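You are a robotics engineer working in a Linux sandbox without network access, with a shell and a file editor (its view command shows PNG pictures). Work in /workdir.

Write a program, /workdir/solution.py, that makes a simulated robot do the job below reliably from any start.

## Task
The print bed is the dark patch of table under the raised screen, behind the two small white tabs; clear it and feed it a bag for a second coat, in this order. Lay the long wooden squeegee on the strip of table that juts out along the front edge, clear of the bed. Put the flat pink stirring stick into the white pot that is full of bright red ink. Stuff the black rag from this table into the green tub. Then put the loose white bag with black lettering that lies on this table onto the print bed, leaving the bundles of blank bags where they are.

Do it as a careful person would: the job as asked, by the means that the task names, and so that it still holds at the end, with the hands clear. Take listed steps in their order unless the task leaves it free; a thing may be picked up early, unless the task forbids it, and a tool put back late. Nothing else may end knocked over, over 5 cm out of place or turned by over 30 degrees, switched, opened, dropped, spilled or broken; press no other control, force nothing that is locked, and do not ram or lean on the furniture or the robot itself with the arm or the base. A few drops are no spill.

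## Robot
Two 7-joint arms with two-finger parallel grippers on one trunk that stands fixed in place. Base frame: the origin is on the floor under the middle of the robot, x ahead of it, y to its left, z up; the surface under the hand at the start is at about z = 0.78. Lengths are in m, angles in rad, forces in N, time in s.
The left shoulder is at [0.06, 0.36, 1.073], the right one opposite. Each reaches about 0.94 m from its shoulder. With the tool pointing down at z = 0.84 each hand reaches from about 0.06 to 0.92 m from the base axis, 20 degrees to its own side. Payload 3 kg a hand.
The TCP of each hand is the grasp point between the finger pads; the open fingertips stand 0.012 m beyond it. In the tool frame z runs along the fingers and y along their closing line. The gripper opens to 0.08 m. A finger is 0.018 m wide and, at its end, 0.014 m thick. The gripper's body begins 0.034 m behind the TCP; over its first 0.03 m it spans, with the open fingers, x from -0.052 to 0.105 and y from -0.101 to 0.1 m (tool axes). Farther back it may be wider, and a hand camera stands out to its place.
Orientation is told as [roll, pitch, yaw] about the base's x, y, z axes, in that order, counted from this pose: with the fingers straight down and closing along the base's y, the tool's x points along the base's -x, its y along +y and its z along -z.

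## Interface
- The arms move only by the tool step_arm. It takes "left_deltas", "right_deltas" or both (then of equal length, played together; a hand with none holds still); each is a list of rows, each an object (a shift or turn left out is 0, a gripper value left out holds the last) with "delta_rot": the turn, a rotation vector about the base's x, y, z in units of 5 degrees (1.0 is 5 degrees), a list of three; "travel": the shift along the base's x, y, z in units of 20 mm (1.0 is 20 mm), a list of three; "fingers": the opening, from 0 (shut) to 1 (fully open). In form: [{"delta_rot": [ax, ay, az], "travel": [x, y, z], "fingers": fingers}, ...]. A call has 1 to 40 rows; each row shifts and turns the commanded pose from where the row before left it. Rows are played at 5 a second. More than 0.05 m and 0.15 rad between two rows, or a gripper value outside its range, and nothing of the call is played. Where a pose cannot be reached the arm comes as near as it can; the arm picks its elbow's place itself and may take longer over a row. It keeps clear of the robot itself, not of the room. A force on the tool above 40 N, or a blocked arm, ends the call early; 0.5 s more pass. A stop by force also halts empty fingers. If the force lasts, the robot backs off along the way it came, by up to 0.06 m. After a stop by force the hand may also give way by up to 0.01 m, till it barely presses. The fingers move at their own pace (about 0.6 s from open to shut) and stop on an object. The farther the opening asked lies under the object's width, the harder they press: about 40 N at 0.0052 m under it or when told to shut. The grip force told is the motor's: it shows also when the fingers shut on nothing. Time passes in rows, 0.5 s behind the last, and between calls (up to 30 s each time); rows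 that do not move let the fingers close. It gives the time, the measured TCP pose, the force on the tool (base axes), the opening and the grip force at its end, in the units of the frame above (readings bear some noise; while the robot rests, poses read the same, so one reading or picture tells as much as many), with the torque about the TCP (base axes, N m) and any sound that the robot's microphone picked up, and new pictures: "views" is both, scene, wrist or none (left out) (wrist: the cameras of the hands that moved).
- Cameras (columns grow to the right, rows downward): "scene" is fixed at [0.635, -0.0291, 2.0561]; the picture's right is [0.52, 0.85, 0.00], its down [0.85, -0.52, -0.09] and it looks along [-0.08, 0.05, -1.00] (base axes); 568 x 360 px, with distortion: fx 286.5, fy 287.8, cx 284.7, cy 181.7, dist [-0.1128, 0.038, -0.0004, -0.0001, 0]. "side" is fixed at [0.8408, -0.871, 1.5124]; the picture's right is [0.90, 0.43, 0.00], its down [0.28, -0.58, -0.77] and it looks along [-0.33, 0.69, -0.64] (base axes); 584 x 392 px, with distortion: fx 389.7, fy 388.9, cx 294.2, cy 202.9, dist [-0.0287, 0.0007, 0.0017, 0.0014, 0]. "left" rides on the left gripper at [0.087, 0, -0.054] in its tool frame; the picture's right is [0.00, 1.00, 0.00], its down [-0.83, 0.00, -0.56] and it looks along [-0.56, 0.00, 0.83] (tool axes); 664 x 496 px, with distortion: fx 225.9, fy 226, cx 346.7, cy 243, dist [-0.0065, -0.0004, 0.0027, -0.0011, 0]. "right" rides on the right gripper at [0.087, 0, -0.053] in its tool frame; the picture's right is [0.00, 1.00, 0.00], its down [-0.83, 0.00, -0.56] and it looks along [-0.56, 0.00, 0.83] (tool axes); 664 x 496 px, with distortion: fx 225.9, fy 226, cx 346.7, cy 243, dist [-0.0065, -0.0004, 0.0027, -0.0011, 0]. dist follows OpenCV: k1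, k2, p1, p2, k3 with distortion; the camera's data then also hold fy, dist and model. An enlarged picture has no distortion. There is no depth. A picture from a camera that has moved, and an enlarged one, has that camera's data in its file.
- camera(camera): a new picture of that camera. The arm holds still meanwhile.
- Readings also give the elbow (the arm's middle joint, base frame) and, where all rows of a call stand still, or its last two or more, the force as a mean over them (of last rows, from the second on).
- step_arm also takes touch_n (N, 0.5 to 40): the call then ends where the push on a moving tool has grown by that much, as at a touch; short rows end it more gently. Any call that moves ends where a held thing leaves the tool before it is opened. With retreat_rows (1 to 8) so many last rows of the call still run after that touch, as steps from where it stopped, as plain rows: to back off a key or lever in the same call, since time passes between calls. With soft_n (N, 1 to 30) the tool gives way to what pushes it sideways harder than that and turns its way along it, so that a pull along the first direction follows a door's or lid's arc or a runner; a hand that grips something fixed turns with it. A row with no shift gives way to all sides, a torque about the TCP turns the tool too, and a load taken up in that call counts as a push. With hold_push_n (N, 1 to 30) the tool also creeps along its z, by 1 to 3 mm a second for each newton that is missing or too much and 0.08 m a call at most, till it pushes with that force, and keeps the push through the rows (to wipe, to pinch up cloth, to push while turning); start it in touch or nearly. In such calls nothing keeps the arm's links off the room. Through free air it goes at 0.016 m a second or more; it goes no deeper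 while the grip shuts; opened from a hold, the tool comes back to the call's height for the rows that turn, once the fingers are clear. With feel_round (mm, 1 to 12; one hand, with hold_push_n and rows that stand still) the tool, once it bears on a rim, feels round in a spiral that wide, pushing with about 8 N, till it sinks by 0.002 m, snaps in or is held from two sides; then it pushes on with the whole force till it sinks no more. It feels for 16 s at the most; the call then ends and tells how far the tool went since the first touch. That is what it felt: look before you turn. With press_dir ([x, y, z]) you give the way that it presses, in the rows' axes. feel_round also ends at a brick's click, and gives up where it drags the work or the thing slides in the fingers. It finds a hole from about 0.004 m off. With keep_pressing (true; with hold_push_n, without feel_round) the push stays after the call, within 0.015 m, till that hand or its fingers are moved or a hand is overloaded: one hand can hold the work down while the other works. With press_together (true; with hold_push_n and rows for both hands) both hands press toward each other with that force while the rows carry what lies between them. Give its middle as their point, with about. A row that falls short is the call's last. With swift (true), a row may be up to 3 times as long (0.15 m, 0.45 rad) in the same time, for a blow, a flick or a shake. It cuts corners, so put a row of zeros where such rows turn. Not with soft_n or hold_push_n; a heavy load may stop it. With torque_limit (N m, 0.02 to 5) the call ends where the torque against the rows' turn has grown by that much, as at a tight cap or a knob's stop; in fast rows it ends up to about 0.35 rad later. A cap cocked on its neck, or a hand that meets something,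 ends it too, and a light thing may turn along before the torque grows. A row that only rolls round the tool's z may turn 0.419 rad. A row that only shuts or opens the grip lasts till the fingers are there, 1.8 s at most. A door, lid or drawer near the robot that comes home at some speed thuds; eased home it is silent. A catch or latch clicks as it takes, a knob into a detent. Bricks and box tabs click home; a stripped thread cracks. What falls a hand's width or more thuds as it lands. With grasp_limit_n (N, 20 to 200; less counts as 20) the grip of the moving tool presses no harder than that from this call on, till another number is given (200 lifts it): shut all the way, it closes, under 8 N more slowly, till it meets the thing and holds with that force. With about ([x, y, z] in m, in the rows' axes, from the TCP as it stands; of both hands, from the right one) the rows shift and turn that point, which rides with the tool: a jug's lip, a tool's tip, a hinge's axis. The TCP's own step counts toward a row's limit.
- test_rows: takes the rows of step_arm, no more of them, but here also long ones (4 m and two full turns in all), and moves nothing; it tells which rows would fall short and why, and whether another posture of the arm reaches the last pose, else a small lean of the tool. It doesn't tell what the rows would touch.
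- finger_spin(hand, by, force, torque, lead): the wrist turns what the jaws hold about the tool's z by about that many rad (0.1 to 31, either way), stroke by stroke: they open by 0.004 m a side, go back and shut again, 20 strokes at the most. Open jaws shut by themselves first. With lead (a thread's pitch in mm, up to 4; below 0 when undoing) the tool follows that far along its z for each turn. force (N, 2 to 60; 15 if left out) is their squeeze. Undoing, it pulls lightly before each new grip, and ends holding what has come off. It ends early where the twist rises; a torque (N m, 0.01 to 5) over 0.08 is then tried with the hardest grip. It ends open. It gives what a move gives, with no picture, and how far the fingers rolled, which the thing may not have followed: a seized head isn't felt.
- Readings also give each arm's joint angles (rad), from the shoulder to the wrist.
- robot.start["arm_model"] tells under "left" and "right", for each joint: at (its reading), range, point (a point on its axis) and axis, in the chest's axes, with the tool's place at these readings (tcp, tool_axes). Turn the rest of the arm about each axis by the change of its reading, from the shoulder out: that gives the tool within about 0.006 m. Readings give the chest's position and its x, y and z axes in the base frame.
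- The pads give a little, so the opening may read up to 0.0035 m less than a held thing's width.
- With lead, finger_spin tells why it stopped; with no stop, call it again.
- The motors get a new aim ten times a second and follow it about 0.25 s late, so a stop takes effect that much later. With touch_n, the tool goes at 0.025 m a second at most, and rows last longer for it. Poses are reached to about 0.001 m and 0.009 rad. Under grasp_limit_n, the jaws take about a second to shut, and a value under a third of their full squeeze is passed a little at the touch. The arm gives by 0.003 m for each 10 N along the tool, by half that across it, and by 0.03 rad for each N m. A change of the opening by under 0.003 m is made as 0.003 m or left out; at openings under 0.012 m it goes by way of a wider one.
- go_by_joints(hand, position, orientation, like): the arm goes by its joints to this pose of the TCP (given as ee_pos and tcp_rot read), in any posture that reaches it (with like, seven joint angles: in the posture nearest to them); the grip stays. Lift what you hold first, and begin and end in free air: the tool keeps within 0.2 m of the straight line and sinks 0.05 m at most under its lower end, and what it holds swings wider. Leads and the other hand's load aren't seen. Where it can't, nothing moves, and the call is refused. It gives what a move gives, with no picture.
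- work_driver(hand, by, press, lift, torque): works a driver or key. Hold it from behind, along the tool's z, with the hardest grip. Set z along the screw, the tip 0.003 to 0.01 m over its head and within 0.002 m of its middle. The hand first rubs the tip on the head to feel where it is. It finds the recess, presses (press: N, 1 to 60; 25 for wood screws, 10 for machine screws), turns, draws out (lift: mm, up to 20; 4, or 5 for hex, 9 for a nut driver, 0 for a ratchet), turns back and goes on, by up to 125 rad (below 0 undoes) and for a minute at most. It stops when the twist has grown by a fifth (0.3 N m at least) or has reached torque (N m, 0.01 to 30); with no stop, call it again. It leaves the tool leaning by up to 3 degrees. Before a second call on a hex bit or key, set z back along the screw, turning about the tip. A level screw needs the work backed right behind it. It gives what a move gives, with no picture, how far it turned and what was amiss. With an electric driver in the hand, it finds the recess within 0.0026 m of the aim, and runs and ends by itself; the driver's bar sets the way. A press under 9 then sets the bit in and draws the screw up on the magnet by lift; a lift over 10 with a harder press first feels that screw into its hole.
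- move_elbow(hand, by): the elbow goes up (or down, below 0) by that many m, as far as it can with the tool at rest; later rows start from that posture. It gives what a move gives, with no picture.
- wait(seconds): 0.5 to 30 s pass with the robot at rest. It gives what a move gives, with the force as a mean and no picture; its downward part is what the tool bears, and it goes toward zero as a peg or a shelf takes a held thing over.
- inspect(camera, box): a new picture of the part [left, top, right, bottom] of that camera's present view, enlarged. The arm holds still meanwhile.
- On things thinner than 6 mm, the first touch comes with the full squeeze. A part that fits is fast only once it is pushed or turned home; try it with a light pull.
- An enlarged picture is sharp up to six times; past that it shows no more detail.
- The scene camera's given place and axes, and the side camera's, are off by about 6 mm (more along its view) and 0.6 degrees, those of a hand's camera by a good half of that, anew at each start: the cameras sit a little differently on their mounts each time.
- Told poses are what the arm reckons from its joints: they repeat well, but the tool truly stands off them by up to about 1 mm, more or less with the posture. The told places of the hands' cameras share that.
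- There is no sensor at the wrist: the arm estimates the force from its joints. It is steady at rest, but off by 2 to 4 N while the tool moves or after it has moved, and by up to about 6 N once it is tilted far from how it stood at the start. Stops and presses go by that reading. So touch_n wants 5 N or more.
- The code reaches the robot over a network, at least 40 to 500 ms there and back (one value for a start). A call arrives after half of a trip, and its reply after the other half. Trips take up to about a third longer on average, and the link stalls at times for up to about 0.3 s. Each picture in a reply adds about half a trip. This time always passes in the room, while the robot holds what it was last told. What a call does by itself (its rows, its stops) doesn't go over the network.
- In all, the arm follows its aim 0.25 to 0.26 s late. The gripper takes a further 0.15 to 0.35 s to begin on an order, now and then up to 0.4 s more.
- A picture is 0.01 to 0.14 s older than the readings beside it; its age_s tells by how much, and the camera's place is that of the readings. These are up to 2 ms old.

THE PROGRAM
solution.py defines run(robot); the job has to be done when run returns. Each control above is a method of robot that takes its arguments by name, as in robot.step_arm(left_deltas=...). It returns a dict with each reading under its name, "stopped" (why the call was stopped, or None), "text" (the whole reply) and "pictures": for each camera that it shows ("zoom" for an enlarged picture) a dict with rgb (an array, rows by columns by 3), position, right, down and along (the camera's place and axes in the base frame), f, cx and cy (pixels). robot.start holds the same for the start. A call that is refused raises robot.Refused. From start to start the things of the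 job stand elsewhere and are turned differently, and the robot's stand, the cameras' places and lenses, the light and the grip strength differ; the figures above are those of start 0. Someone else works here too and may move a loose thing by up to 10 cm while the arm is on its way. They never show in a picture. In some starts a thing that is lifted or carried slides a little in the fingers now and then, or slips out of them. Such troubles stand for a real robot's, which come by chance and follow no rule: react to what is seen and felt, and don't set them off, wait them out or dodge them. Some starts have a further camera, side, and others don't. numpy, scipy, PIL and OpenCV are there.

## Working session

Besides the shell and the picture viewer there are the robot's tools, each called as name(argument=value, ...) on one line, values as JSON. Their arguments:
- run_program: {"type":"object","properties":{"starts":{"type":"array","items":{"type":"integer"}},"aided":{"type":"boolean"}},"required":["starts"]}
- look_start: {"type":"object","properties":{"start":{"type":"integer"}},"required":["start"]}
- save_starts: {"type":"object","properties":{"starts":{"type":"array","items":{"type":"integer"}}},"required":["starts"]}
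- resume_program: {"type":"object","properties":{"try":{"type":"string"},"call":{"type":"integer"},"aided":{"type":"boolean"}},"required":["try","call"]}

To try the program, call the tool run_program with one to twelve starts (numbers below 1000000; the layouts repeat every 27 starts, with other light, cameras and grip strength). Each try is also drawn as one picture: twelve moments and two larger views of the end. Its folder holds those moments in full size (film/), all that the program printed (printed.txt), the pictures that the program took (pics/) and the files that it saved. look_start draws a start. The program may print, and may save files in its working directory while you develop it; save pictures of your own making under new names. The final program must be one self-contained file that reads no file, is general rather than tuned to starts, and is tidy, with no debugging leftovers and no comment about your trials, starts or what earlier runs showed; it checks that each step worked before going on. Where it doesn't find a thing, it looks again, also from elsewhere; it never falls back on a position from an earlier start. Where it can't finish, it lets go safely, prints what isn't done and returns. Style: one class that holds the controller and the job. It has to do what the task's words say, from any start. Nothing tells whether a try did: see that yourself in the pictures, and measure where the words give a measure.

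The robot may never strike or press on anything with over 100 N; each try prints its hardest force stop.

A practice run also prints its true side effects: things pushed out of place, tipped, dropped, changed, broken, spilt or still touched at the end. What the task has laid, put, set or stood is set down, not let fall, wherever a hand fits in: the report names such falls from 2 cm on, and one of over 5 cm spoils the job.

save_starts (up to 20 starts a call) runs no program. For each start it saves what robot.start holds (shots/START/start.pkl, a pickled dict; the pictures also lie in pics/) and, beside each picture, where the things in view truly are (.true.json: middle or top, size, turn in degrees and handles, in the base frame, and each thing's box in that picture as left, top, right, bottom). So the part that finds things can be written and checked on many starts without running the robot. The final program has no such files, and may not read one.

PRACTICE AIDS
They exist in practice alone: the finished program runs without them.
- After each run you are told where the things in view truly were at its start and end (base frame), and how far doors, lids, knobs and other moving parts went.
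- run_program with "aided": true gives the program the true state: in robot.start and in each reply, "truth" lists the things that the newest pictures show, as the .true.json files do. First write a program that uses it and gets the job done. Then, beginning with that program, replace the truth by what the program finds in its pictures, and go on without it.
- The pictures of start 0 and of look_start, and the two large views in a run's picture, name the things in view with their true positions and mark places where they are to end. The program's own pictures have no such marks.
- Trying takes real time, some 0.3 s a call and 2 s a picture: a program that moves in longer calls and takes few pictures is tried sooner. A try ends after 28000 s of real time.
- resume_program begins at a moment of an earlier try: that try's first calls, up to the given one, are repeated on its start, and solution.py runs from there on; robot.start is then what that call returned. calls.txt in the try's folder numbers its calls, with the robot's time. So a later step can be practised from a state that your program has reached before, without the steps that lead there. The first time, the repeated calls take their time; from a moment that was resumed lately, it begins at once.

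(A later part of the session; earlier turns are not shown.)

```bash
cd /workdir; md5sum solution.py; sed -n 420,860p solution.py
```

```text
63223e2b1961ab7923cead34c12e4e1d  solution.py
        wall = np.cross(np.cross(edge - feet, normals), edge - feet)
        edge = np.where(((view["eye"] - edge) * wall).sum(-1, keepdims=True) > 0, feet, edge)
    edge, match, sight = lay(edge), 0.0, 0.0
    for margin in look["margin"] * np.array([0.35, 1.0]):
        inside, seen_inside = sample(view, look["cue"], edge - margin * normals)
        outside, seen_outside = sample(view, look["cue"], edge + margin * normals)
        seen = seen_inside & seen_outside
        match += (seen * (inside - outside)).mean(-1) / 2
        sight += seen.mean(-1) / 2
    return match, sight


def quality(match, sight):
    """From 0 to 1: how well the part in sight matches, but less where that part is small."""
    return match / (0.85 * sight + 0.15)


def search(score, seeds, steps, tries=4):
    """The parameters that score highest, sought in ever finer steps round the best seeds."""
    values = np.concatenate([score(part) for part in np.array_split(seeds, len(seeds) // 4000 + 1)])
    offsets = grid(*(spread(step, 5) if step else 0 for step in steps))
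    results = []
    for _ in range(tries):
        best = seeds[np.argmax(values)]
        values[(np.abs(seeds - best) <= 2.5 * np.array(steps)).all(1)] = -np.inf
        for scale in 0.55 ** np.arange(6):
            trials = best + scale * offsets
            scores = score(trials)
            best = trials[np.argmax(scores)]
        results.append((scores.max(), best))
    return max(results, key=lambda result: result[0])[1]


def find_shape(view, look, middle, reach, cost, lay=np.asarray):
    """The (quality, sight, frame) of a shape's best match within reach of a middle.

    What a place costs is taken off; from a cost of 1 on it is ruled out.
    """
    step = 1.6 * look["margin"]
    swing = 1.3 * step / look["size"] if look["turns"] else 0

    def shown(poses, marks):
        return sum(weight * np.multiply(*sample(view, cue, lay(carried(poses, points)))).mean(-1)
                   for cue, weight, points in marks)

    def score(places):
        poses = frames(places)
        return (quality(*likeness(view, look, poses, lay)) - cost(poses[:, :3, 3])
                + shown(poses, [*look["marks"], *look["signs"]]))

    steps = step * np.arange(-(reach // step), reach // step + 1)
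    spots = middle + grid(steps, steps, 0)
    probe = np.c_[np.r_[circle(0.7 * step, 4), circle(0.04, 8)], np.full(12, look["points"][0, 2])]
    coloured = np.multiply(*sample(view, look["cue"], spots[:, None] + probe)).max(1) > 0.4
    spots = spots[coloured & (cost(spots) < 1)]
    if not len(spots):
        return 0.0, 0.0, None
    yaws = np.arange(0, look["turns"], swing) if swing else [0.0]
    seeds = np.c_[np.repeat(spots[:, :2], len(yaws), 0), np.tile(yaws, len(spots))]
    pose = frames(search(score, seeds, (step, step, swing))[None])
    match, sight = likeness(view, look, pose, lay)
    return (quality(match, sight) + shown(pose, look["signs"]))[0], sight[0], pose[0]


def table_look():
    """The borders between light and dark on the table: its edges, the white paper and the tabs."""
    tab = np.array([(0, -0.02), (0, 0.02), (-0.037, 0.02), (-0.052, 0.012), (-0.052, -0.012),
                    (-0.037, -0.02)])
    parts = [outline(tab + corner, 0, 20) for corner in TABS]
    for a, b in (((-0.54, -1.155), (-0.54, -0.4)), ((0.368, -1.155), (-0.54, -1.155)),
                 ((0.368, -0.4), (0.368, -1.155)), ((0.25, 0.525), (0.36, 0.525)),
                 ((-0.41, 1.0), (-0.41, 0.525))):
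        count = int(np.linalg.norm(np.subtract(a, b)) / 0.05) + 2
        parts.append([part[:count] for part in outline([a, b], 0, 2 * count)])
    points, normals = map(np.vstack, zip(*parts))
    return dict(cue="light", points=points, normals=normals, feet=None, margin=0.014)


def guess_table(views):
    """The rough frame of the table, by its light and dark parts as seen from high above."""
    def area(x0, x1, y0, y1):
        return grid(np.arange(x0, x1, 0.06), np.arange(y0, y1, 0.06), 0)

    light = np.vstack([area(-0.38, 0.35, 0.56, 1.0), area(-0.16, 0.21, 0.4, 0.55),
                       area(-0.69, -0.56, -1.1, -0.45), area(0.4, 0.53, -1.1, -0.5)])
    dark = np.vstack([area(-0.51, 0.58, -0.24, 0.2), area(-0.51, -0.3, -1.12, -0.5),
                      area(-0.27, 0.35, -1.12, -1.0), area(0.28, 0.35, 0.26, 0.5)])

    def score(places):
        total = 0.0
        for view, (sign, points) in product(views, ((1, light), (-1, dark))):
            value, seen = sample(view, "light", carried(frames(places), points))
            total += sign * (seen * (value - 0.5)).mean(-1) / len(views)
        return total

    seeds = grid(np.arange(0.3, 1.2, 0.06), np.arange(-0.8, 0.8, 0.06), np.arange(-1.3, 1.3, 0.1))
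    return frames(search(score, seeds, (0.06, 0.06, 0.1))[None])[0]


def fit_table(views, guess, reach):
    """The (quality, frame) of the table's borders within reach of a guess."""
    look, start = table_look(), place_of(guess)

    def totals(places):
        return np.sum([likeness(view, look, frames(places)) for view in views], 0)

    def score(places):
        match, sight = totals(places)
        return match - 0.25 * sight - 0.02 * np.abs(places[:, 2] - start[2]) / reach

    steps = np.arange(-reach, reach + 0.001, 0.012)
    place = search(score, start + grid(steps, steps, steps), (0.012, 0.012, 0.012))[None]
    return quality(*totals(place))[0], frames(place)[0]


def tow_courses(start, goal, spot, count=400, steps=32):
    """Random courses (x, y, yaw) of the bag while a spot of it is drawn toward its goal.

    The bag swings in behind the spot like a trailer. With each place comes the effort so far,
    which is great where the bag is pushed.
    """
    arm = complex(*spot)
    ends = [complex(x, y) + arm * np.exp(1j * yaw) for x, y, yaw in (start, goal)]
    scatter = np.array([0, 0.2, 0.25, 0.03]) * (abs(ends[1] - ends[0]) + 0.05)
    noise = np.random.default_rng(0).normal(size=(count, 4, 2)) @ (1, 1j)
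    t = np.linspace(0, 1, steps)
    paths = ((np.linspace(*ends, 4) + scatter * noise)
             @ np.array([(1 - t) ** 3, 3 * t * (1 - t) ** 2, 3 * t ** 2 * (1 - t), t ** 3]))
    yaws, effort = np.full(paths.shape, start[2]), np.full(paths.shape, 0.03)
    for i in range(steps - 1):
        pull = (paths[:, i + 1] - paths[:, i]) * np.conj(arm * np.exp(1j * yaws[:, i]))
        yaws[:, i + 1] = yaws[:, i] + pull.imag / (abs(arm) ** 2 + (BAG[0] ** 2 + BAG[1] ** 2) / 12)
        effort[:, i + 1] = effort[:, i] + (0.03 * abs(pull) + np.maximum(-pull.real, 0)) / abs(arm)
    middles = paths - arm * np.exp(1j * yaws)
    return np.stack([middles.real, middles.imag, yaws], -1), effort


def slide_course(start, goal, spot, steps=32):
    """The same for a bag that keeps to the hand's heading: one course, straight along its lane."""
    share = np.linspace(0, 1, steps)
    course = np.linspace(start, goal, steps)
    lane = LANE * ramp(course[:, 1], 0.02, 0.12)
    early = np.minimum(share * max(np.hypot(*(goal - start)[:2]) / 0.12, 1), 1)
    course[:, 0] = start[0] + early * (goal[0] + lane - start[0])
    course[:, 2] = start[2] + early * (goal[2] - start[2])
    twist = np.abs(course[:, 2] - start[2])
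    return course[None], (0.05 * abs(spot[1]) + 3 * np.maximum(twist - 12 * DEG, 0))[None]


class PrintBedJob:
    """The controller of the two arms and the job that it does."""

    def __init__(self, robot):
        self.robot = robot
        self.reading = dict(robot.start)
        self.table = None
        self.scene_correction = np.eye(4)
        self.levels = {}        # how bright each camera last showed the bare table
        self.at = {}            # the frame of each thing that rests on the table
        self.upright = True     # whether the squeegee stands on its blade
        self.dipped = False     # whether the stick stands in the pot, leaning along the pot's x
        self.holding = {}       # for each hand that holds a thing, that thing's points
        self.last_grasp = None
        self.aim = None         # the pose that a hand was last sent to take or press a thing in
        self.failed_aims = []
        self.strokes_left = 10  # how often the bag may still be drawn over the table

    # ------------------------------------------------------------------ moving

    def call(self, control, **arguments):
        try:
            reply = getattr(self.robot, control)(**arguments)
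        except self.robot.Refused as refusal:
            raise Setback(f"{control} was refused: {refusal}")
        self.reading.update(reply)
        return reply

    def pose(self, hand):
        pose = shift(*self.reading[hand + "_ee_pos"])
        pose[:3, :3] = Rotation.from_euler("xyz", self.reading[hand + "_tcp_rot"]).as_matrix()
        return pose @ DOWN

    def width(self, hand):
        return self.reading[hand + "_width"]

    @staticmethod
    def rows(poses):
        travel = np.diff(poses[:, :3, 3], axis=0) / 0.02
        turns = poses[1:, :3, :3] @ np.swapaxes(poses[:-1, :3, :3], 1, 2)
        turns = Rotation.from_matrix(turns).as_rotvec() / (5 * DEG)
        return [{"travel": t.tolist(), "delta_rot": r.tolist()} for t, r in zip(travel, turns)]

    def play(self, hand, stops, step, swing, opening=None, **options):
        """Moves through the stops; tells whether the move ran to its end."""
        rows = self.rows(sweep(hand, [self.pose(hand), *stops], step, swing))
        if opening is not None:
            rows[0]["fingers"] = opening / OPEN
        for part in np.array_split(rows, -(-len(rows) // 40)):
            stopped = self.call("step_arm", **{hand + "_deltas": list(part)}, **options)["stopped"]
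            if stopped and "left the tool" in stopped and hand in self.holding:
                self.lose(hand)
            if stopped:
                return False
        return True

    def move(self, hand, *stops, step=0.045, opening=None, **options):
        if hand in self.holding:
            step = min(step, 0.03)
        ended = self.play(hand, stops, step, min(0.14, 5 * step), opening, **options)
        distance, angle = gap(self.pose(hand), stops[-1])
        if not ended or distance > 0.012 or angle > 0.08:
            raise Setback(f"the {hand} hand did not get where it was to go")

    def feel(self, hand, goal, force=6.0):
        """Goes slowly toward goal till the hand meets something; tells how far short it ends."""
        for _ in range(4):
            before = self.pose(hand)
            step = 0.002 if gap(before, goal)[0] < 0.06 else 0.003
            if self.play(hand, [goal], step, 0.03, touch_n=force):
                break
            if gap(before, self.pose(hand))[0] < 0.002:
                break
        return gap(self.pose(hand), goal)[0]

    def fingers(self, hand, *openings):
        rows = [{"fingers": float(opening) / OPEN} for opening in openings]
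        self.call("step_arm", **{hand + "_deltas": rows})
        return self.width(hand)

    def block(self, x0, x1, y0, y1, height):
        x, y, top, _ = self.table @ ((x0 + x1) / 2, (y0 + y1) / 2, height, 1)
        return x, y, yaw_of(self.table), (x1 - x0) / 2, (y1 - y0) / 2, 0, top

    def blocks(self, skip=()):
        """What the hands must keep clear of, but for the things named in skip."""
        blocks = [(*shoulder[:2], 0, 0, 0, 0.1, 1.15) for shoulder in SHOULDER.values()]
        blocks += [self.block(*fixture) for fixture in FIXTURES if self.table is not None]
        length, thickness, height = SQUEEGEE
        if not self.upright:
            thickness, height = height, thickness
        sizes = {"squeegee": (length / 2, thickness / 2, 0, height),
                 "stick": (STICK[0] / 2, STICK[1] / 2, 0, STICK[2]),
                 "rag": (RAG[0] / 2, RAG[1] / 2, 0, RAG[2]),
                 "pot": (0, 0, POT[0], POT[2]),
                 "tub": (0, 0, TUB[0], TUB[2])}
        for name, (half_x, half_y, rounding, height) in sizes.items():
            if name in self.at and name not in skip:
                pose = self.at[name]
                blocks.append((*pose[:2, 3], yaw_of(pose), half_x, half_y, rounding,
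                               TABLE_Z + height))
        if self.dipped and "pot" in self.at:
            pose = self.at["pot"] @ shift(0.04)
            blocks.append((*pose[:2, 3], yaw_of(pose), 0.03, 0, 0.02, TABLE_Z + 0.15))
        return np.array(blocks)

    def room(self, hand, poses, load=None, skip=(), opening=OPEN):
        """The least distance of arm, hand and load from all else, for each of the poses.

        Fingers and load may touch the table and the things named in skip.
        """
        blocks = self.blocks()
        body = carried(poses, HAND_POINTS)
        balls = arm_shape(hand, poses)[0]
        ends = fingertips(opening) if load is None else np.vstack([fingertips(opening), load])
        apart = np.linalg.norm((balls - SHOULDER[OTHER[hand]])[..., :2], axis=-1)
        return np.min([clearance(body, blocks).min(-1),
                       apart.min(-1) - ARMS_APART,
                       body[..., 2].min(-1) - TABLE_Z,
                       (clearance(balls, blocks[len(SHOULDER):]) - ARM_RADII).min(-1),
                       (balls[..., 2] - TABLE_Z - ARM_RADII).min(-1),
                       clearance(carried(poses, ends), self.blocks(skip)).min(-1)], 0)

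    def route(self, hand, start, goal, load=None):
        """The lowest free way from start to goal, as (cost, stops), or None.

        A load takes a detour rather than pass over the floor or over things it could knock down.
        Only near its ends may the way be as tight as they are.
        """
        ends = np.array([start, goal])
        at_ends, (a, b) = self.room(hand, ends, load), to_polar(hand, ends)
        noise = np.random.default_rng(0).normal(size=(0 if load is None else 24, 6))
        offsets = np.vstack([np.zeros(6), noise * (0.1, 0.25, 0, 0.6, 0, 0)])
        middles = from_polar(hand, (a + b) / 2 + offsets)
        ways = [(0, [])] + [(0, [middle]) for middle in middles]
        ways += [(height, [start, middle, goal])
                 for height, middle in product((0.9, 0.95, 1.0, 1.05, 1.1, 1.2), middles[:8])]
        best, shortest = None, 0.015 * len(sweep(hand, [start, goal], 0.03, 0.15))
        for height, way in ways:
            cost = 4 * max(height - max(start[2, 3], goal[2, 3]), 0)
            if best and cost + shortest > best[0] - 0.05:
                break
            way = [raised(pose, max(height - pose[2, 3], 0)) for pose in way]
            way = drawn_in(hand, sweep(hand, [start, *way, goal], 0.18, 0.55))[1:-1]
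            poses = sweep(hand, [start, *way, goal], 0.03, 0.15)
            cost += 0.015 * len(poses)
            if load is not None:
                below = carried(poses, load) * (1, 1, 0) + (0, 0, TABLE_Z + 0.035)
                over_floor = ~within_any(TOP, self.on_table(below))
                cost += 0.03 * (over_floor | (clearance(below, self.blocks()) < 0.005)).any(1).sum()
            if best and cost >= best[0]:
                continue
            span = arm_shape(hand, poses)[1]
            away = np.linalg.norm((poses[:, None] - ends)[..., :3, 3], axis=-1)
            needed = np.minimum((at_ends + 0.3 * away).min(1), np.clip(at_ends.min(), 0.007, 0.027))
            if (span.min() > min(SPAN[0], span[0]) - 0.01
                    and span.max() < max(SPAN[1], span[0]) + 0.002
                    and np.abs(to_polar(hand, poses[1:])[:, 3]).max() < YAW_RANGE + 0.1
                    and (self.room(hand, poses, load) >= needed - 0.002).all()):
                best = cost, [*way, goal]
        return best

    def go_elbow_up(self, hand, goal):
        """Goes to goal by the joints, into the posture that has the elbow above the arm."""
        joints, side = self.reading[hand + "_joint angles"], SIDE[hand]
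        _, bearing, _, yaw, _, _ = to_polar(hand, goal)
        like = [-side * bearing, joints[1] * np.cos(joints[2]), 0, max(joints[3], 0.9), 0,
                joints[5], side * yaw - PI / 4]
        orientation = Rotation.from_matrix((goal @ DOWN)[:3, :3]).as_euler("xyz")
        self.call("go_by_joints", hand=hand, position=goal[:3, 3].tolist(),
                  orientation=orientation.tolist(), like=[float(angle) for angle in like])

    def unwind(self, hand):
        """Sets an empty arm's posture right if it has drifted, given room for the hand to sway."""
        pose, drift = self.pose(hand), abs(self.reading[hand + "_joint angles"][2])
        sway = np.interp(drift, (0.7, 1.5), (0.03, 0.12))
        if (drift > 0.4 and hand not in self.holding and pose[2, 3] > TABLE_Z + 0.08
                and self.room(hand, pose[None])[0] > sway):
            with suppress(Setback):
                self.go_elbow_up(hand, pose)

    def in_reach(self, hand, *stops):
        """Whether the robot, asked beforehand, finds no fault with a move through the stops."""
        poses = sweep(hand, [self.pose(hand), *stops], 0.08, 0.3)
        if len(poses) > 41:
            poses = sweep(hand, [self.pose(hand), *stops], 0.2, 0.7)
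        try:
            reply = self.call("test_rows", **{hand + "_deltas": self.rows(poses)[:40]})
        except Setback:
            return True
        return "fall short" not in reply["text"]

    def can_follow(self, hand, first, *stops):
        """Whether there is a free way to first, and the robot finds all the stops in reach."""
        self.park(OTHER[hand])
        self.unwind(hand)
        way = self.route(hand, self.pose(hand), first, self.holding.get(hand))
        return way is not None and self.in_reach(hand, *way[1], *stops)

    def travel(self, hand, goal, opening=None):
        self.unwind(hand)
        way = self.route(hand, self.pose(hand), goal, self.holding.get(hand))
        if way is None:
            raise Setback(f"there is no free way for the {hand} hand")
        self.move(hand, *way[1], opening=opening)
        self.unwind(hand)

    @staticmethod
    def rest_pose(hand):
        return tool(0.27, 0.6 * SIDE[hand], 1.24, -0.45 * SIDE[hand])

    def park(self, *hands):
        """Takes the hands (both if none is named) aside, to where they overlook the table."""
        for hand in hands or SIDE:
            if gap(self.pose(hand), self.rest_pose(hand))[0] < 0.02:
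                continue
            if self.table is None:
                self.move(hand, raised(self.pose(hand), 0.05), self.rest_pose(hand))
            else:
                self.travel(hand, self.rest_pose(hand), opening=OPEN)

    def take(self, hand, name, points, least, most):
        """Shuts the fingers on a thing and notes its points in the tool's frame."""
        width = self.fingers(hand, 0)
        if not least < width < most:
            self.fingers(hand, OPEN)
            raise Setback(f"the fingers did not get hold of the {name}")
        self.last_grasp = self.pose(hand)
        in_hand = relative(self.last_grasp, self.at.pop(name))
        self.holding[hand] = carried(in_hand, points)
        return in_hand

    def lose(self, hand):
        del self.holding[hand]
        raise Setback(f"what the {hand} hand held has slipped out of it")

    def check_hold(self, hand, least):
        if self.width(hand) < least:
            self.lose(hand)

    def release(self, hand, opening):
        """Opens the fingers gently, so that the thing settles between them."""
        self.move(hand, raised(self.pose(hand), 0.001))
        self.fingers(hand, *np.arange(self.width(hand), opening, 0.008)[1:], *[opening] * 3)
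        del self.holding[hand]

    def edge_away(self, hand):
        """Takes one step up, by any way that is free and in reach, best toward the rest pose."""
        pose, rest = self.pose(hand), self.rest_pose(hand)
        goals = [shift(*step) @ pose for step in grid(*[spread(0.06, 3)] * 2, (0.02, 0.08))]
        for goal in sorted(goals, key=lambda goal: gap(goal, rest)[0] - goal[2, 3]):
            room = self.room(hand, sweep(hand, [pose, goal], 0.01, 0.1))
            if room.min() > min(room[0], 0.01) - 0.002 and self.in_reach(hand, goal):
                self.play(hand, [goal], 0.01, 0.1, touch_n=10)
                return

    def let_go(self):
        """Puts back what a hand still holds, or else sets it down, and takes both hands clear."""
        for hand, load in list(self.holding.items()):
            way = self.route(hand, self.pose(hand), raised(self.last_grasp, 0.06), load)
            if way:
                self.play(hand, way[1], 0.03, 0.14)
            self.feel(hand, raised(self.pose(hand), TABLE_Z - self.pose(hand)[2, 3]))
            self.release(hand, OPEN)
        for hand in SIDE:
            pose = self.pose(hand)
            if pose[2, 3] < 1.0:
                back = pose @ shift(z=-0.05)
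                self.play(hand, [back, drawn_in(hand, raised(back, 0.08))], 0.02, 0.1)
        for hand in SIDE:
            try:
                self.park(hand)
            except Setback:
                self.edge_away(hand)
                if self.pose(hand)[2, 3] < 1.1:
                    raise
                self.go_elbow_up(hand, self.rest_pose(hand))


    # ------------------------------------------------------------------ looking

    def view(self, camera):
        picture = self.call("camera", camera=camera)["pictures"][camera]
        wood = [carried(pose, self.squeegee_points(self.upright))
                for name, pose in self.at.items() if name == "squeegee"]
        if camera in SIDE:
            covers, correction = hand_covers(self.pose(camera), self.width(camera)), np.eye(4)
        else:
            covers = [cover for hand in SIDE for cover
                      in arm_covers(hand, self.pose(hand), np.array(self.reading[hand + "_elbow"]))]
            correction = self.scene_correction
        view = make_view(picture, covers, wood, self.levels.get(camera), correction)
```

```bash
cd /workdir && sed -n 860,1240p solution.py
```

```text
        view = make_view(picture, covers, wood, self.levels.get(camera), correction)
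        self.levels[camera] = view["level"]
        return view

    def on_table(self, points):
        return carried(np.linalg.inv(self.table), points)

    def draped(self, points):
        """Points of the bag, lifted to where it lies on the bundle or hangs down from it."""
        x, y, _ = np.moveaxis(self.on_table(points), -1, 0)
        aside = np.hypot(x - np.clip(x, *BUNDLE[:2]), y - np.clip(y, *BUNDLE[2:4]))
        return points + ramp(aside, 0.1, 0)[..., None] * (0, 0, BUNDLE[4])

    def find(self, view, name, trust=0.0, sure=False):
        """The (shape, frame) of a thing in a view, or None.

        A known thing is sought near its place, and a match elsewhere has to be better by trust.
        """
        last = self.at.get(name)
        fixtures = FIXTURES[1:] if name == "bag" else FIXTURES

        def cost(middles):
            spots = self.on_table(middles)
            barred = ~within_any(TOP, spots) | within_any(fixtures, spots)
            moved = 0 if last is None else np.linalg.norm(middles - last[:3, 3], axis=1)
            return barred + trust * ramp(moved, 0.005, 0.02)

        if name in ("pot", "tub"):
            view = without(view, "pink" if name == "pot" else "black") if self.holding else view
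        else:
            cue = SHAPES[name][0]["cue"]
            view = {**view, cue: np.float32(view[cue] * table_pixels(view, self.table))}
        lay = self.draped if name == "bag" else np.asarray
        found = []
        for look in SHAPES[name]:
            middle, reach = (self.table, 1.0) if last is None else (last, 0.12 + look["size"])
            value, sight, pose = find_shape(view, look, middle[:3, 3], reach, cost, lay)
            if sure or last is None:
                value -= 0.1 + (sight < 0.4)
            if value > look["least"]:
                unchanged = look is (STANDING if self.upright else LYING)
                found.append((-value - 2 * trust * unchanged, look, pose))
        return cheapest(found)[0][1:] if found else None

    def note(self, view, name, trust=0.0, tolerance=0.0):
        """Takes a thing's place from a view, if it is off by more than tolerance.

        The flatter the view, the more it has to be off. Tells whether the thing was seen.
        """
        found = self.find(view, name, trust, sure=tolerance > 0)
        if found is None:
            return False
        look, pose = found
        if name in self.at:
            sight = view["eye"] - pose[:3, 3]
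            if gap(self.at[name], pose)[0] * sight[2] / np.linalg.norm(sight) < tolerance:
                return True
            turned = wrap(yaw_of(self.at[name]) - yaw_of(pose))
            if name == "bag" and abs(turned) > PI / 2:
                return False
            if name in ("pot", "tub", "rag"):
                pose = pose @ turn("z", turned)
            elif (name == "stick" or look is STANDING) and abs(turned) > PI / 2:
                pose = pose @ turn("z", PI)
        if name == "squeegee":
            self.upright = look is STANDING
        self.at[name] = pose
        return True

    def glance(self, camera, names=("pot", "tub")):
        """Takes a picture and notes those of the things that someone has moved."""
        view = self.view(camera)
        for name in names:
            if name in self.at:
                self.note(view, name, trust=0.12, tolerance=0.02)
        return view

    def overlook(self, x, y):
        """A view from high above that spot of the table."""
        goal = self.table @ tool(x, y, 0.5, 0, 14 * DEG)
        hand = min(SIDE, key=lambda hand: arm_shape(hand, goal)[1] + 0.06 * SIDE[hand])
        self.park(OTHER[hand])
        self.travel(hand, drawn_in(hand, goal), opening=OPEN)
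        return self.view(hand)

    def seek(self, *names):
        """Looks from one place after another for those of the things whose place is not known."""
        for spot in (*OVERLOOKS, None):
            missing = [name for name in names if name not in self.at]
            if not missing:
                return
            if spot is None:
                self.park()
            view = self.view("scene") if spot is None else self.overlook(*spot)
            missing = [name for name in missing if not self.note(view, name)]
        if missing:
            raise Setback(f"the {missing[0]} is nowhere to be seen")

    def vantages(self, hand, name, near):
        """Free poses round near from which the hand's camera sees all of a thing, the best first.

        An empty hand looks straight down on it; one that holds something keeps its attitude.
        """
        points = carried(self.at[name], SHAPES[name][0]["points"][::4])
        if hand in self.holding:
            offsets = grid(spread(0.18, 9), spread(0.18, 9), (0, 0.05))
            poses, cost = np.array([shift(*offset) @ near for offset in offsets]), 0.0
        else:
            middle, yaw = points.mean(0), yaw_of(near @ DOWN)
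            swings = np.array([0, -30, 30, -60, 60, -100, 100, 180]) * DEG
            choices = grid(swings, (0, 0.2, 0.4, 0.6), spread(0.15, 5), spread(0.12, 3),
                           (0.17, 0.24, 0.32, 0.42, 0.52))
            poses = np.array([shift(*middle) @ turn("z", yaw + swing) @ tool(*spot, 0, lean)
                              for swing, lean, *spot in choices])
            aside = carried(poses, CAMERA[None])[:, 0, :2] - middle[:2]
            cost = np.linalg.norm(aside, axis=1) + 0.1 * np.abs(choices[:, 0])
        margin = field_margin(poses, points) - (0 if hand in self.holding else 0.12)
        cost += (np.linalg.norm(poses[:, :3, 3] - near[:3, 3], axis=1) + 4 * np.maximum(-margin, 0)
                 + 0.05 * strain(hand, poses))
        poses = poses[np.argsort(cost)[:min(np.isfinite(cost).sum(), 200)]]
        return poses[self.room(hand, poses, self.holding.get(hand)) > 0.012]

    def look_over(self, hand, name, near=None):
        """Looks closely at a thing, if need be from several sides; gives the view that shows it."""
        poses = self.vantages(hand, name, self.pose(hand) if near is None else near)
        for pose in (*poses[:1], *poses[6::15][:3]):
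            if self.can_follow(hand, pose):
                self.travel(hand, pose, opening=None if hand in self.holding else OPEN)
                view = self.glance(hand, {"pot", "tub"} - {name})
                if self.note(view, name):
                    return view
        del self.at[name]
        raise Setback(f"the {name} is not where it was")

    def nearer_hand(self, name):
        return min(SIDE, key=lambda hand: np.linalg.norm(self.at[name][:3, 3] - SHOULDER[hand]))

    def take_stock(self):
        """Finds the table, first roughly from afar and then by its tabs, and the things on it."""
        self.park()
        self.scene_correction = np.eye(4)
        views = [self.view(camera) for camera in ("scene", *SIDE)]
        for spot in OVERLOOKS:
            self.table = fit_table(views, guess_table(views), 0.12)[1]
            views.append(self.overlook(*spot))
            value, self.table = fit_table(views[-1:], self.table, 0.036)
            if value > 0.3:
                break
        else:
            raise Setback("the print bed is not seen")
        from_above = fit_table(views[:1], self.table, 0.036)[1]
        self.scene_correction = self.table @ np.linalg.inv(from_above)
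        for name in SHAPES:
            self.note(views[-1], name)
        self.seek(*SHAPES)
        return True

    # ------------------------------------------------------------------ taking things

    def misgivings(self, poses):
        """For each pose, how often a try that aimed at about the same one has gone wrong."""
        return sum((np.abs(poses - aim) * (1, 1, 1, 8)).max((-1, -2)) < 0.35
                   for aim in self.failed_aims)

    def choose(self, name, options, points, lift):
        """The best (hand, grasp, release) that works out, of options that begin with their cost."""
        ranked, resting = [], self.at.pop(name)
        for cost, hand, grasp, release in cheapest(options)[:20]:
            load = carried(relative(grasp, resting), points)
            carry = self.route(hand, raised(grasp, lift), release, load)
            if carry:
                ranked.append((cost + carry[0], hand, grasp, release, carry[1]))
        self.at[name] = resting
        for _, hand, grasp, release, carry in cheapest(ranked)[:12]:
            if self.can_follow(hand, drawn_in(hand, raised(grasp, 0.1)), grasp, raised(grasp, lift),
                               *carry):
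                return hand, grasp, release
        return None

    def approach(self, name, plan, opening, hover):
        """Brings a hand to just above a thing, till two looks show that thing in the same place.

        Gives what plan gave, with the grasp set to that place. From close by, neither the whole
        bag nor both ends of the squeegee are in view, so only a clear shift of them counts. If a
        thing is twice not made out from there, the look from farther off has to do.
        """
        planned, upright, unsure, misses = None, self.upright, True, 0
        for _ in range(10):
            before = self.at[name]
            distance, angle = (1, 1) if planned is None else gap(planned, before)
            if distance > 0.02 or angle > 0.12 or upright != self.upright:
                planned, upright, chosen = before, self.upright, plan()
                if chosen is None:
                    raise Setback(f"no arm can get at the {name} where it lies")
                hand, self.aim, rest = chosen
                hold = relative(planned, self.aim)
            if unsure:
                self.look_over(hand, name, before @ hold)
                unsure = False
                continue
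            self.travel(hand, drawn_in(hand, raised(before @ hold, hover)), opening=opening)
            view = self.glance(hand)
            if name == "bag":
                self.note(view, name, trust=0.12, tolerance=0.03)
            seen = name == "bag" or self.note(view, name, trust=0.12)
            misses += not seen
            along, across = relative(before, self.at[name])[:2, 3]
            if name == "squeegee" and abs(along) < 0.06 and abs(across) < 0.012:
                self.at[name] = self.at[name] @ shift(-along)
            distance, angle = gap(before, self.at[name])
            steady = distance < min(0.6 * SHAPES[name][0]["margin"], 0.01) and angle < 0.04
            if steady and (seen or misses > 1):
                return hand, self.at[name] @ hold, rest
            unsure = not seen or distance > 0.03
        raise Setback(f"the {name} is not seen in the same place twice")

    def grasp_options(self, name, holds, opening=OPEN):
        """The (cost, hand, grasp) that are in reach and free, of (cost, hold) in a thing's frame.

        Where there is no other way, a finger may come down on the rag, which is soft.
        """
        grasps = self.at[name] @ np.array([hold for _, hold in holds])
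        costs = np.array([cost for cost, _ in holds]) + 0.25 * self.misgivings(grasps)
        options = []
        for hand in SIDE:
            room = self.room(hand, grasps, skip=[name], opening=opening)
            free = self.room(hand, grasps, skip=[name, "rag"], opening=opening) > 0.003
            total = costs + 0.5 * strain(hand, grasps) + 30 * np.maximum(0.012 - room, 0)
            usable = np.flatnonzero(np.isfinite(total) & free)
            options += [(total[i], hand, grasps[i]) for i in usable]
        return cheapest(options)

    # ------------------------------------------------------------------ the squeegee

    def squeegee_points(self, upright):
        length, thickness, height = SQUEEGEE
        along = spread(length / 2, 11)
        if upright:
            return np.vstack([grid(along, 0, 0), grid(along, spread(thickness / 2, 2), height)])
        return grid(along, spread(height / 2, 3), (0, thickness))

    def squeegee_is_laid(self):
        outline = carried(relative(self.table, self.at["squeegee"]), self.squeegee_points(False))
        return not self.upright and within(STRIP, outline, -0.003).all()

    def squeegee_holds(self):
        """Across the handle; when it lies, one finger rests on the blade, against the wood.

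        That hold is shallow, so it has to be at the middle for the squeegee to stay level.
        """
        holds = []
        for yaw, lean, along in product((0, PI), (0, 12, 24, 32), (0, -0.02, 0.02, -0.04, 0.04)):
            hold = tool(0, 0, 0, yaw, lean * DEG)
            if self.upright:
                hold = shift(along, 0, SQUEEGEE[2] - 0.016) @ hold
            else:
                hold = shift(along / 2, 0.008, 0.021) @ turn("x", -3 * DEG) @ hold
            holds.append((0.012 * lean + (16 if self.upright else 50) * abs(along), hold))
        return holds

    def strip_places(self):
        """(cost, pose) for the squeegee on free parts of the strip; one that stands is tipped."""
        places = []
        blocks, middle = self.blocks(["squeegee"]), (STRIP[0] + STRIP[1]) / 2
        ends = STRIP[2] + SQUEEGEE[0] / 2 + 0.03, STRIP[3] - SQUEEGEE[0] / 2 - 0.03
        for across, along, yaw in grid(spread(0.035, 3), np.arange(*ends, 0.04), spread(PI / 2, 2)):
            place = self.table @ frame(middle + across, along, yaw)
            room = clearance(carried(place, self.squeegee_points(False)), blocks).min()
            if room < 0.02:
                continue
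            cost = 3 * abs(across) + 8 * max(0.06 - room, 0)
            if self.upright:
                tipped = place @ shift(y=-0.028) @ turn("x", -35 * DEG)
                places += [(cost, tipped), (cost, tipped @ turn("z", PI))]
            else:
                places.append((cost, place))
        return places

    def relay_places(self, hand):
        """(cost, pose) for the squeegee on the bed, within easy reach of the other hand."""
        blocks, places = self.blocks(["squeegee"]), []
        for x, y, yaw in grid((-0.2, -0.14, -0.08), spread(0.2, 9), np.arange(0, 2 * PI, PI / 6)):
            place = self.table @ frame(x, y, yaw)
            distance = np.linalg.norm((place[:3, 3] - SHOULDER[OTHER[hand]])[:2])
            room = clearance(carried(place, self.squeegee_points(False)), blocks).min()
            if distance < 0.75 and room > 0.02:
                places.append((4 * max(distance - 0.65, 0) + 8 * max(0.06 - room, 0), place))
        return places

    def plan_squeegee(self):
        """Straight to the strip if one arm can do that, else nearer to the other arm."""
        grasps = self.grasp_options("squeegee", self.squeegee_holds())
        points, strip = self.squeegee_points(self.upright), self.strip_places()
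        for relay in (False, True):
            options = []
            for hand in SIDE:
                places = self.relay_places(hand) if relay else strip
                for cost, _, grasp in [g for g in grasps if g[1] == hand][:6] if places else ():
                    releases = np.array([place for _, place in places])
                    releases = raised(releases @ relative(self.at["squeegee"], grasp), 0.03)
                    resting = self.at.pop("squeegee")
                    room = self.room(hand, raised(releases, -0.03))
                    self.at["squeegee"] = resting
                    moved = to_polar(hand, releases) - to_polar(hand, grasp)
                    total = (cost + np.array([cost for cost, _ in places])
                             + 0.5 * np.maximum(strain(hand, releases),
                                                strain(hand, raised(releases, -0.03)))
                             + 0.5 * np.linalg.norm(releases[:, :3, 3] - grasp[:3, 3], axis=1)
                             + 0.08 * np.abs(moved[:, 3] + moved[:, 1]))
                    total[room < 0.01] = np.inf
                    options += [(total[i], hand, grasp, releases[i])
                                for i in np.argsort(total)[:16:2] if np.isfinite(total[i])]
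            chosen = self.choose("squeegee", options, points, 0.035)
            if chosen:
                return chosen
        return None

    def lay_squeegee(self):
        self.seek("squeegee", "pot", "tub")
        if self.squeegee_is_laid():
            return True
        hand, grasp, release = self.approach("squeegee", self.plan_squeegee, OPEN, 0.08)
        upright = self.upright
        self.move(hand, raised(grasp, 0.035 if upright else 0.025))
        if upright:
            if self.feel(hand, grasp) > 0.006:
                raise Setback("the fingers met something beside the squeegee")
        else:
            if not 0.004 < self.feel(hand, raised(grasp, -0.008)) < 0.012:
                raise Setback("the finger did not come down on the squeegee's blade")
            self.fingers(hand, *np.linspace(OPEN, 0.06, 6)[1:])     # gently up the blade's slope
        widths = (0.016, 0.03) if upright else (0.05, 0.07)
        in_hand = self.take(hand, "squeegee", self.squeegee_points(upright), *widths)
        self.move(hand, raised(self.pose(hand), 0.035), step=0.012)
        self.check_hold(hand, widths[0])
        self.travel(hand, release)
        self.check_hold(hand, widths[0])
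        self.glance("scene")
        if self.room(hand, raised(release, -0.02)[None], self.holding[hand])[0] < 0.002:
            raise Setback("the place for the squeegee is no longer free")
        self.feel(hand, raised(release, -0.045))
        self.check_hold(hand, widths[0])
        left = self.pose(hand) @ in_hand
        self.release(hand, OPEN)
        tipped = left[2, 2] < 0.9
        middle, yaw = left[:2, 3], yaw_of(left)
        if tipped:
            side = left[:2, 2] / np.linalg.norm(left[:2, 2])
            middle, yaw = middle + 0.025 * side, np.arctan2(-side[0], side[1])
        self.at["squeegee"] = frame(*middle, yaw, TABLE_Z)
        self.upright = upright and not tipped
        back = self.pose(hand) @ shift(z=-0.05)
        self.move(hand, back, drawn_in(hand, raised(back, 0.12)), step=0.02)
        self.look_over(hand, "squeegee")
        return self.squeegee_is_laid()

    # ------------------------------------------------------------------ the stick

    @staticmethod
    def stick_points():
        return grid(spread(STICK[0] / 2, 6), spread(STICK[1] / 2, 2), STICK[2] / 2)

    @staticmethod
    def free_end(in_hand):
        """Which end of the stick, 1 or -1 along its x, points away from the fingers."""
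        return 1 if np.linalg.inv(in_hand)[0, 3] < 0 else -1

    def squared_stick(self, grasp):
        """The stick's frame once the shutting fingers have turned it square to them."""
        skew = wrap(2 * (yaw_of(grasp) - yaw_of(self.at["stick"]))) / 2
        pivot = shift(*grasp[:3, 3])
        return pivot @ turn("z", skew) @ relative(pivot, self.at["stick"])

    def dip(self, bearing, in_hand):
        """The tool's poses with the stick aslant over the pot's middle, and then on its bottom."""
        pot = frame(*self.at["pot"][:2, 3], bearing, TABLE_Z)
        held = (turn("y", 68 * DEG) @ shift(-STICK[0] / 2, 0, -STICK[2] / 2)
                @ turn("z", 0 if self.free_end(in_hand) > 0 else PI) @ np.linalg.inv(in_hand))
        return pot @ shift(z=POT[2] + 0.025) @ held, pot @ shift(0.016, 0, 0.005) @ held

    def dip_options(self, hand, in_hand):
```

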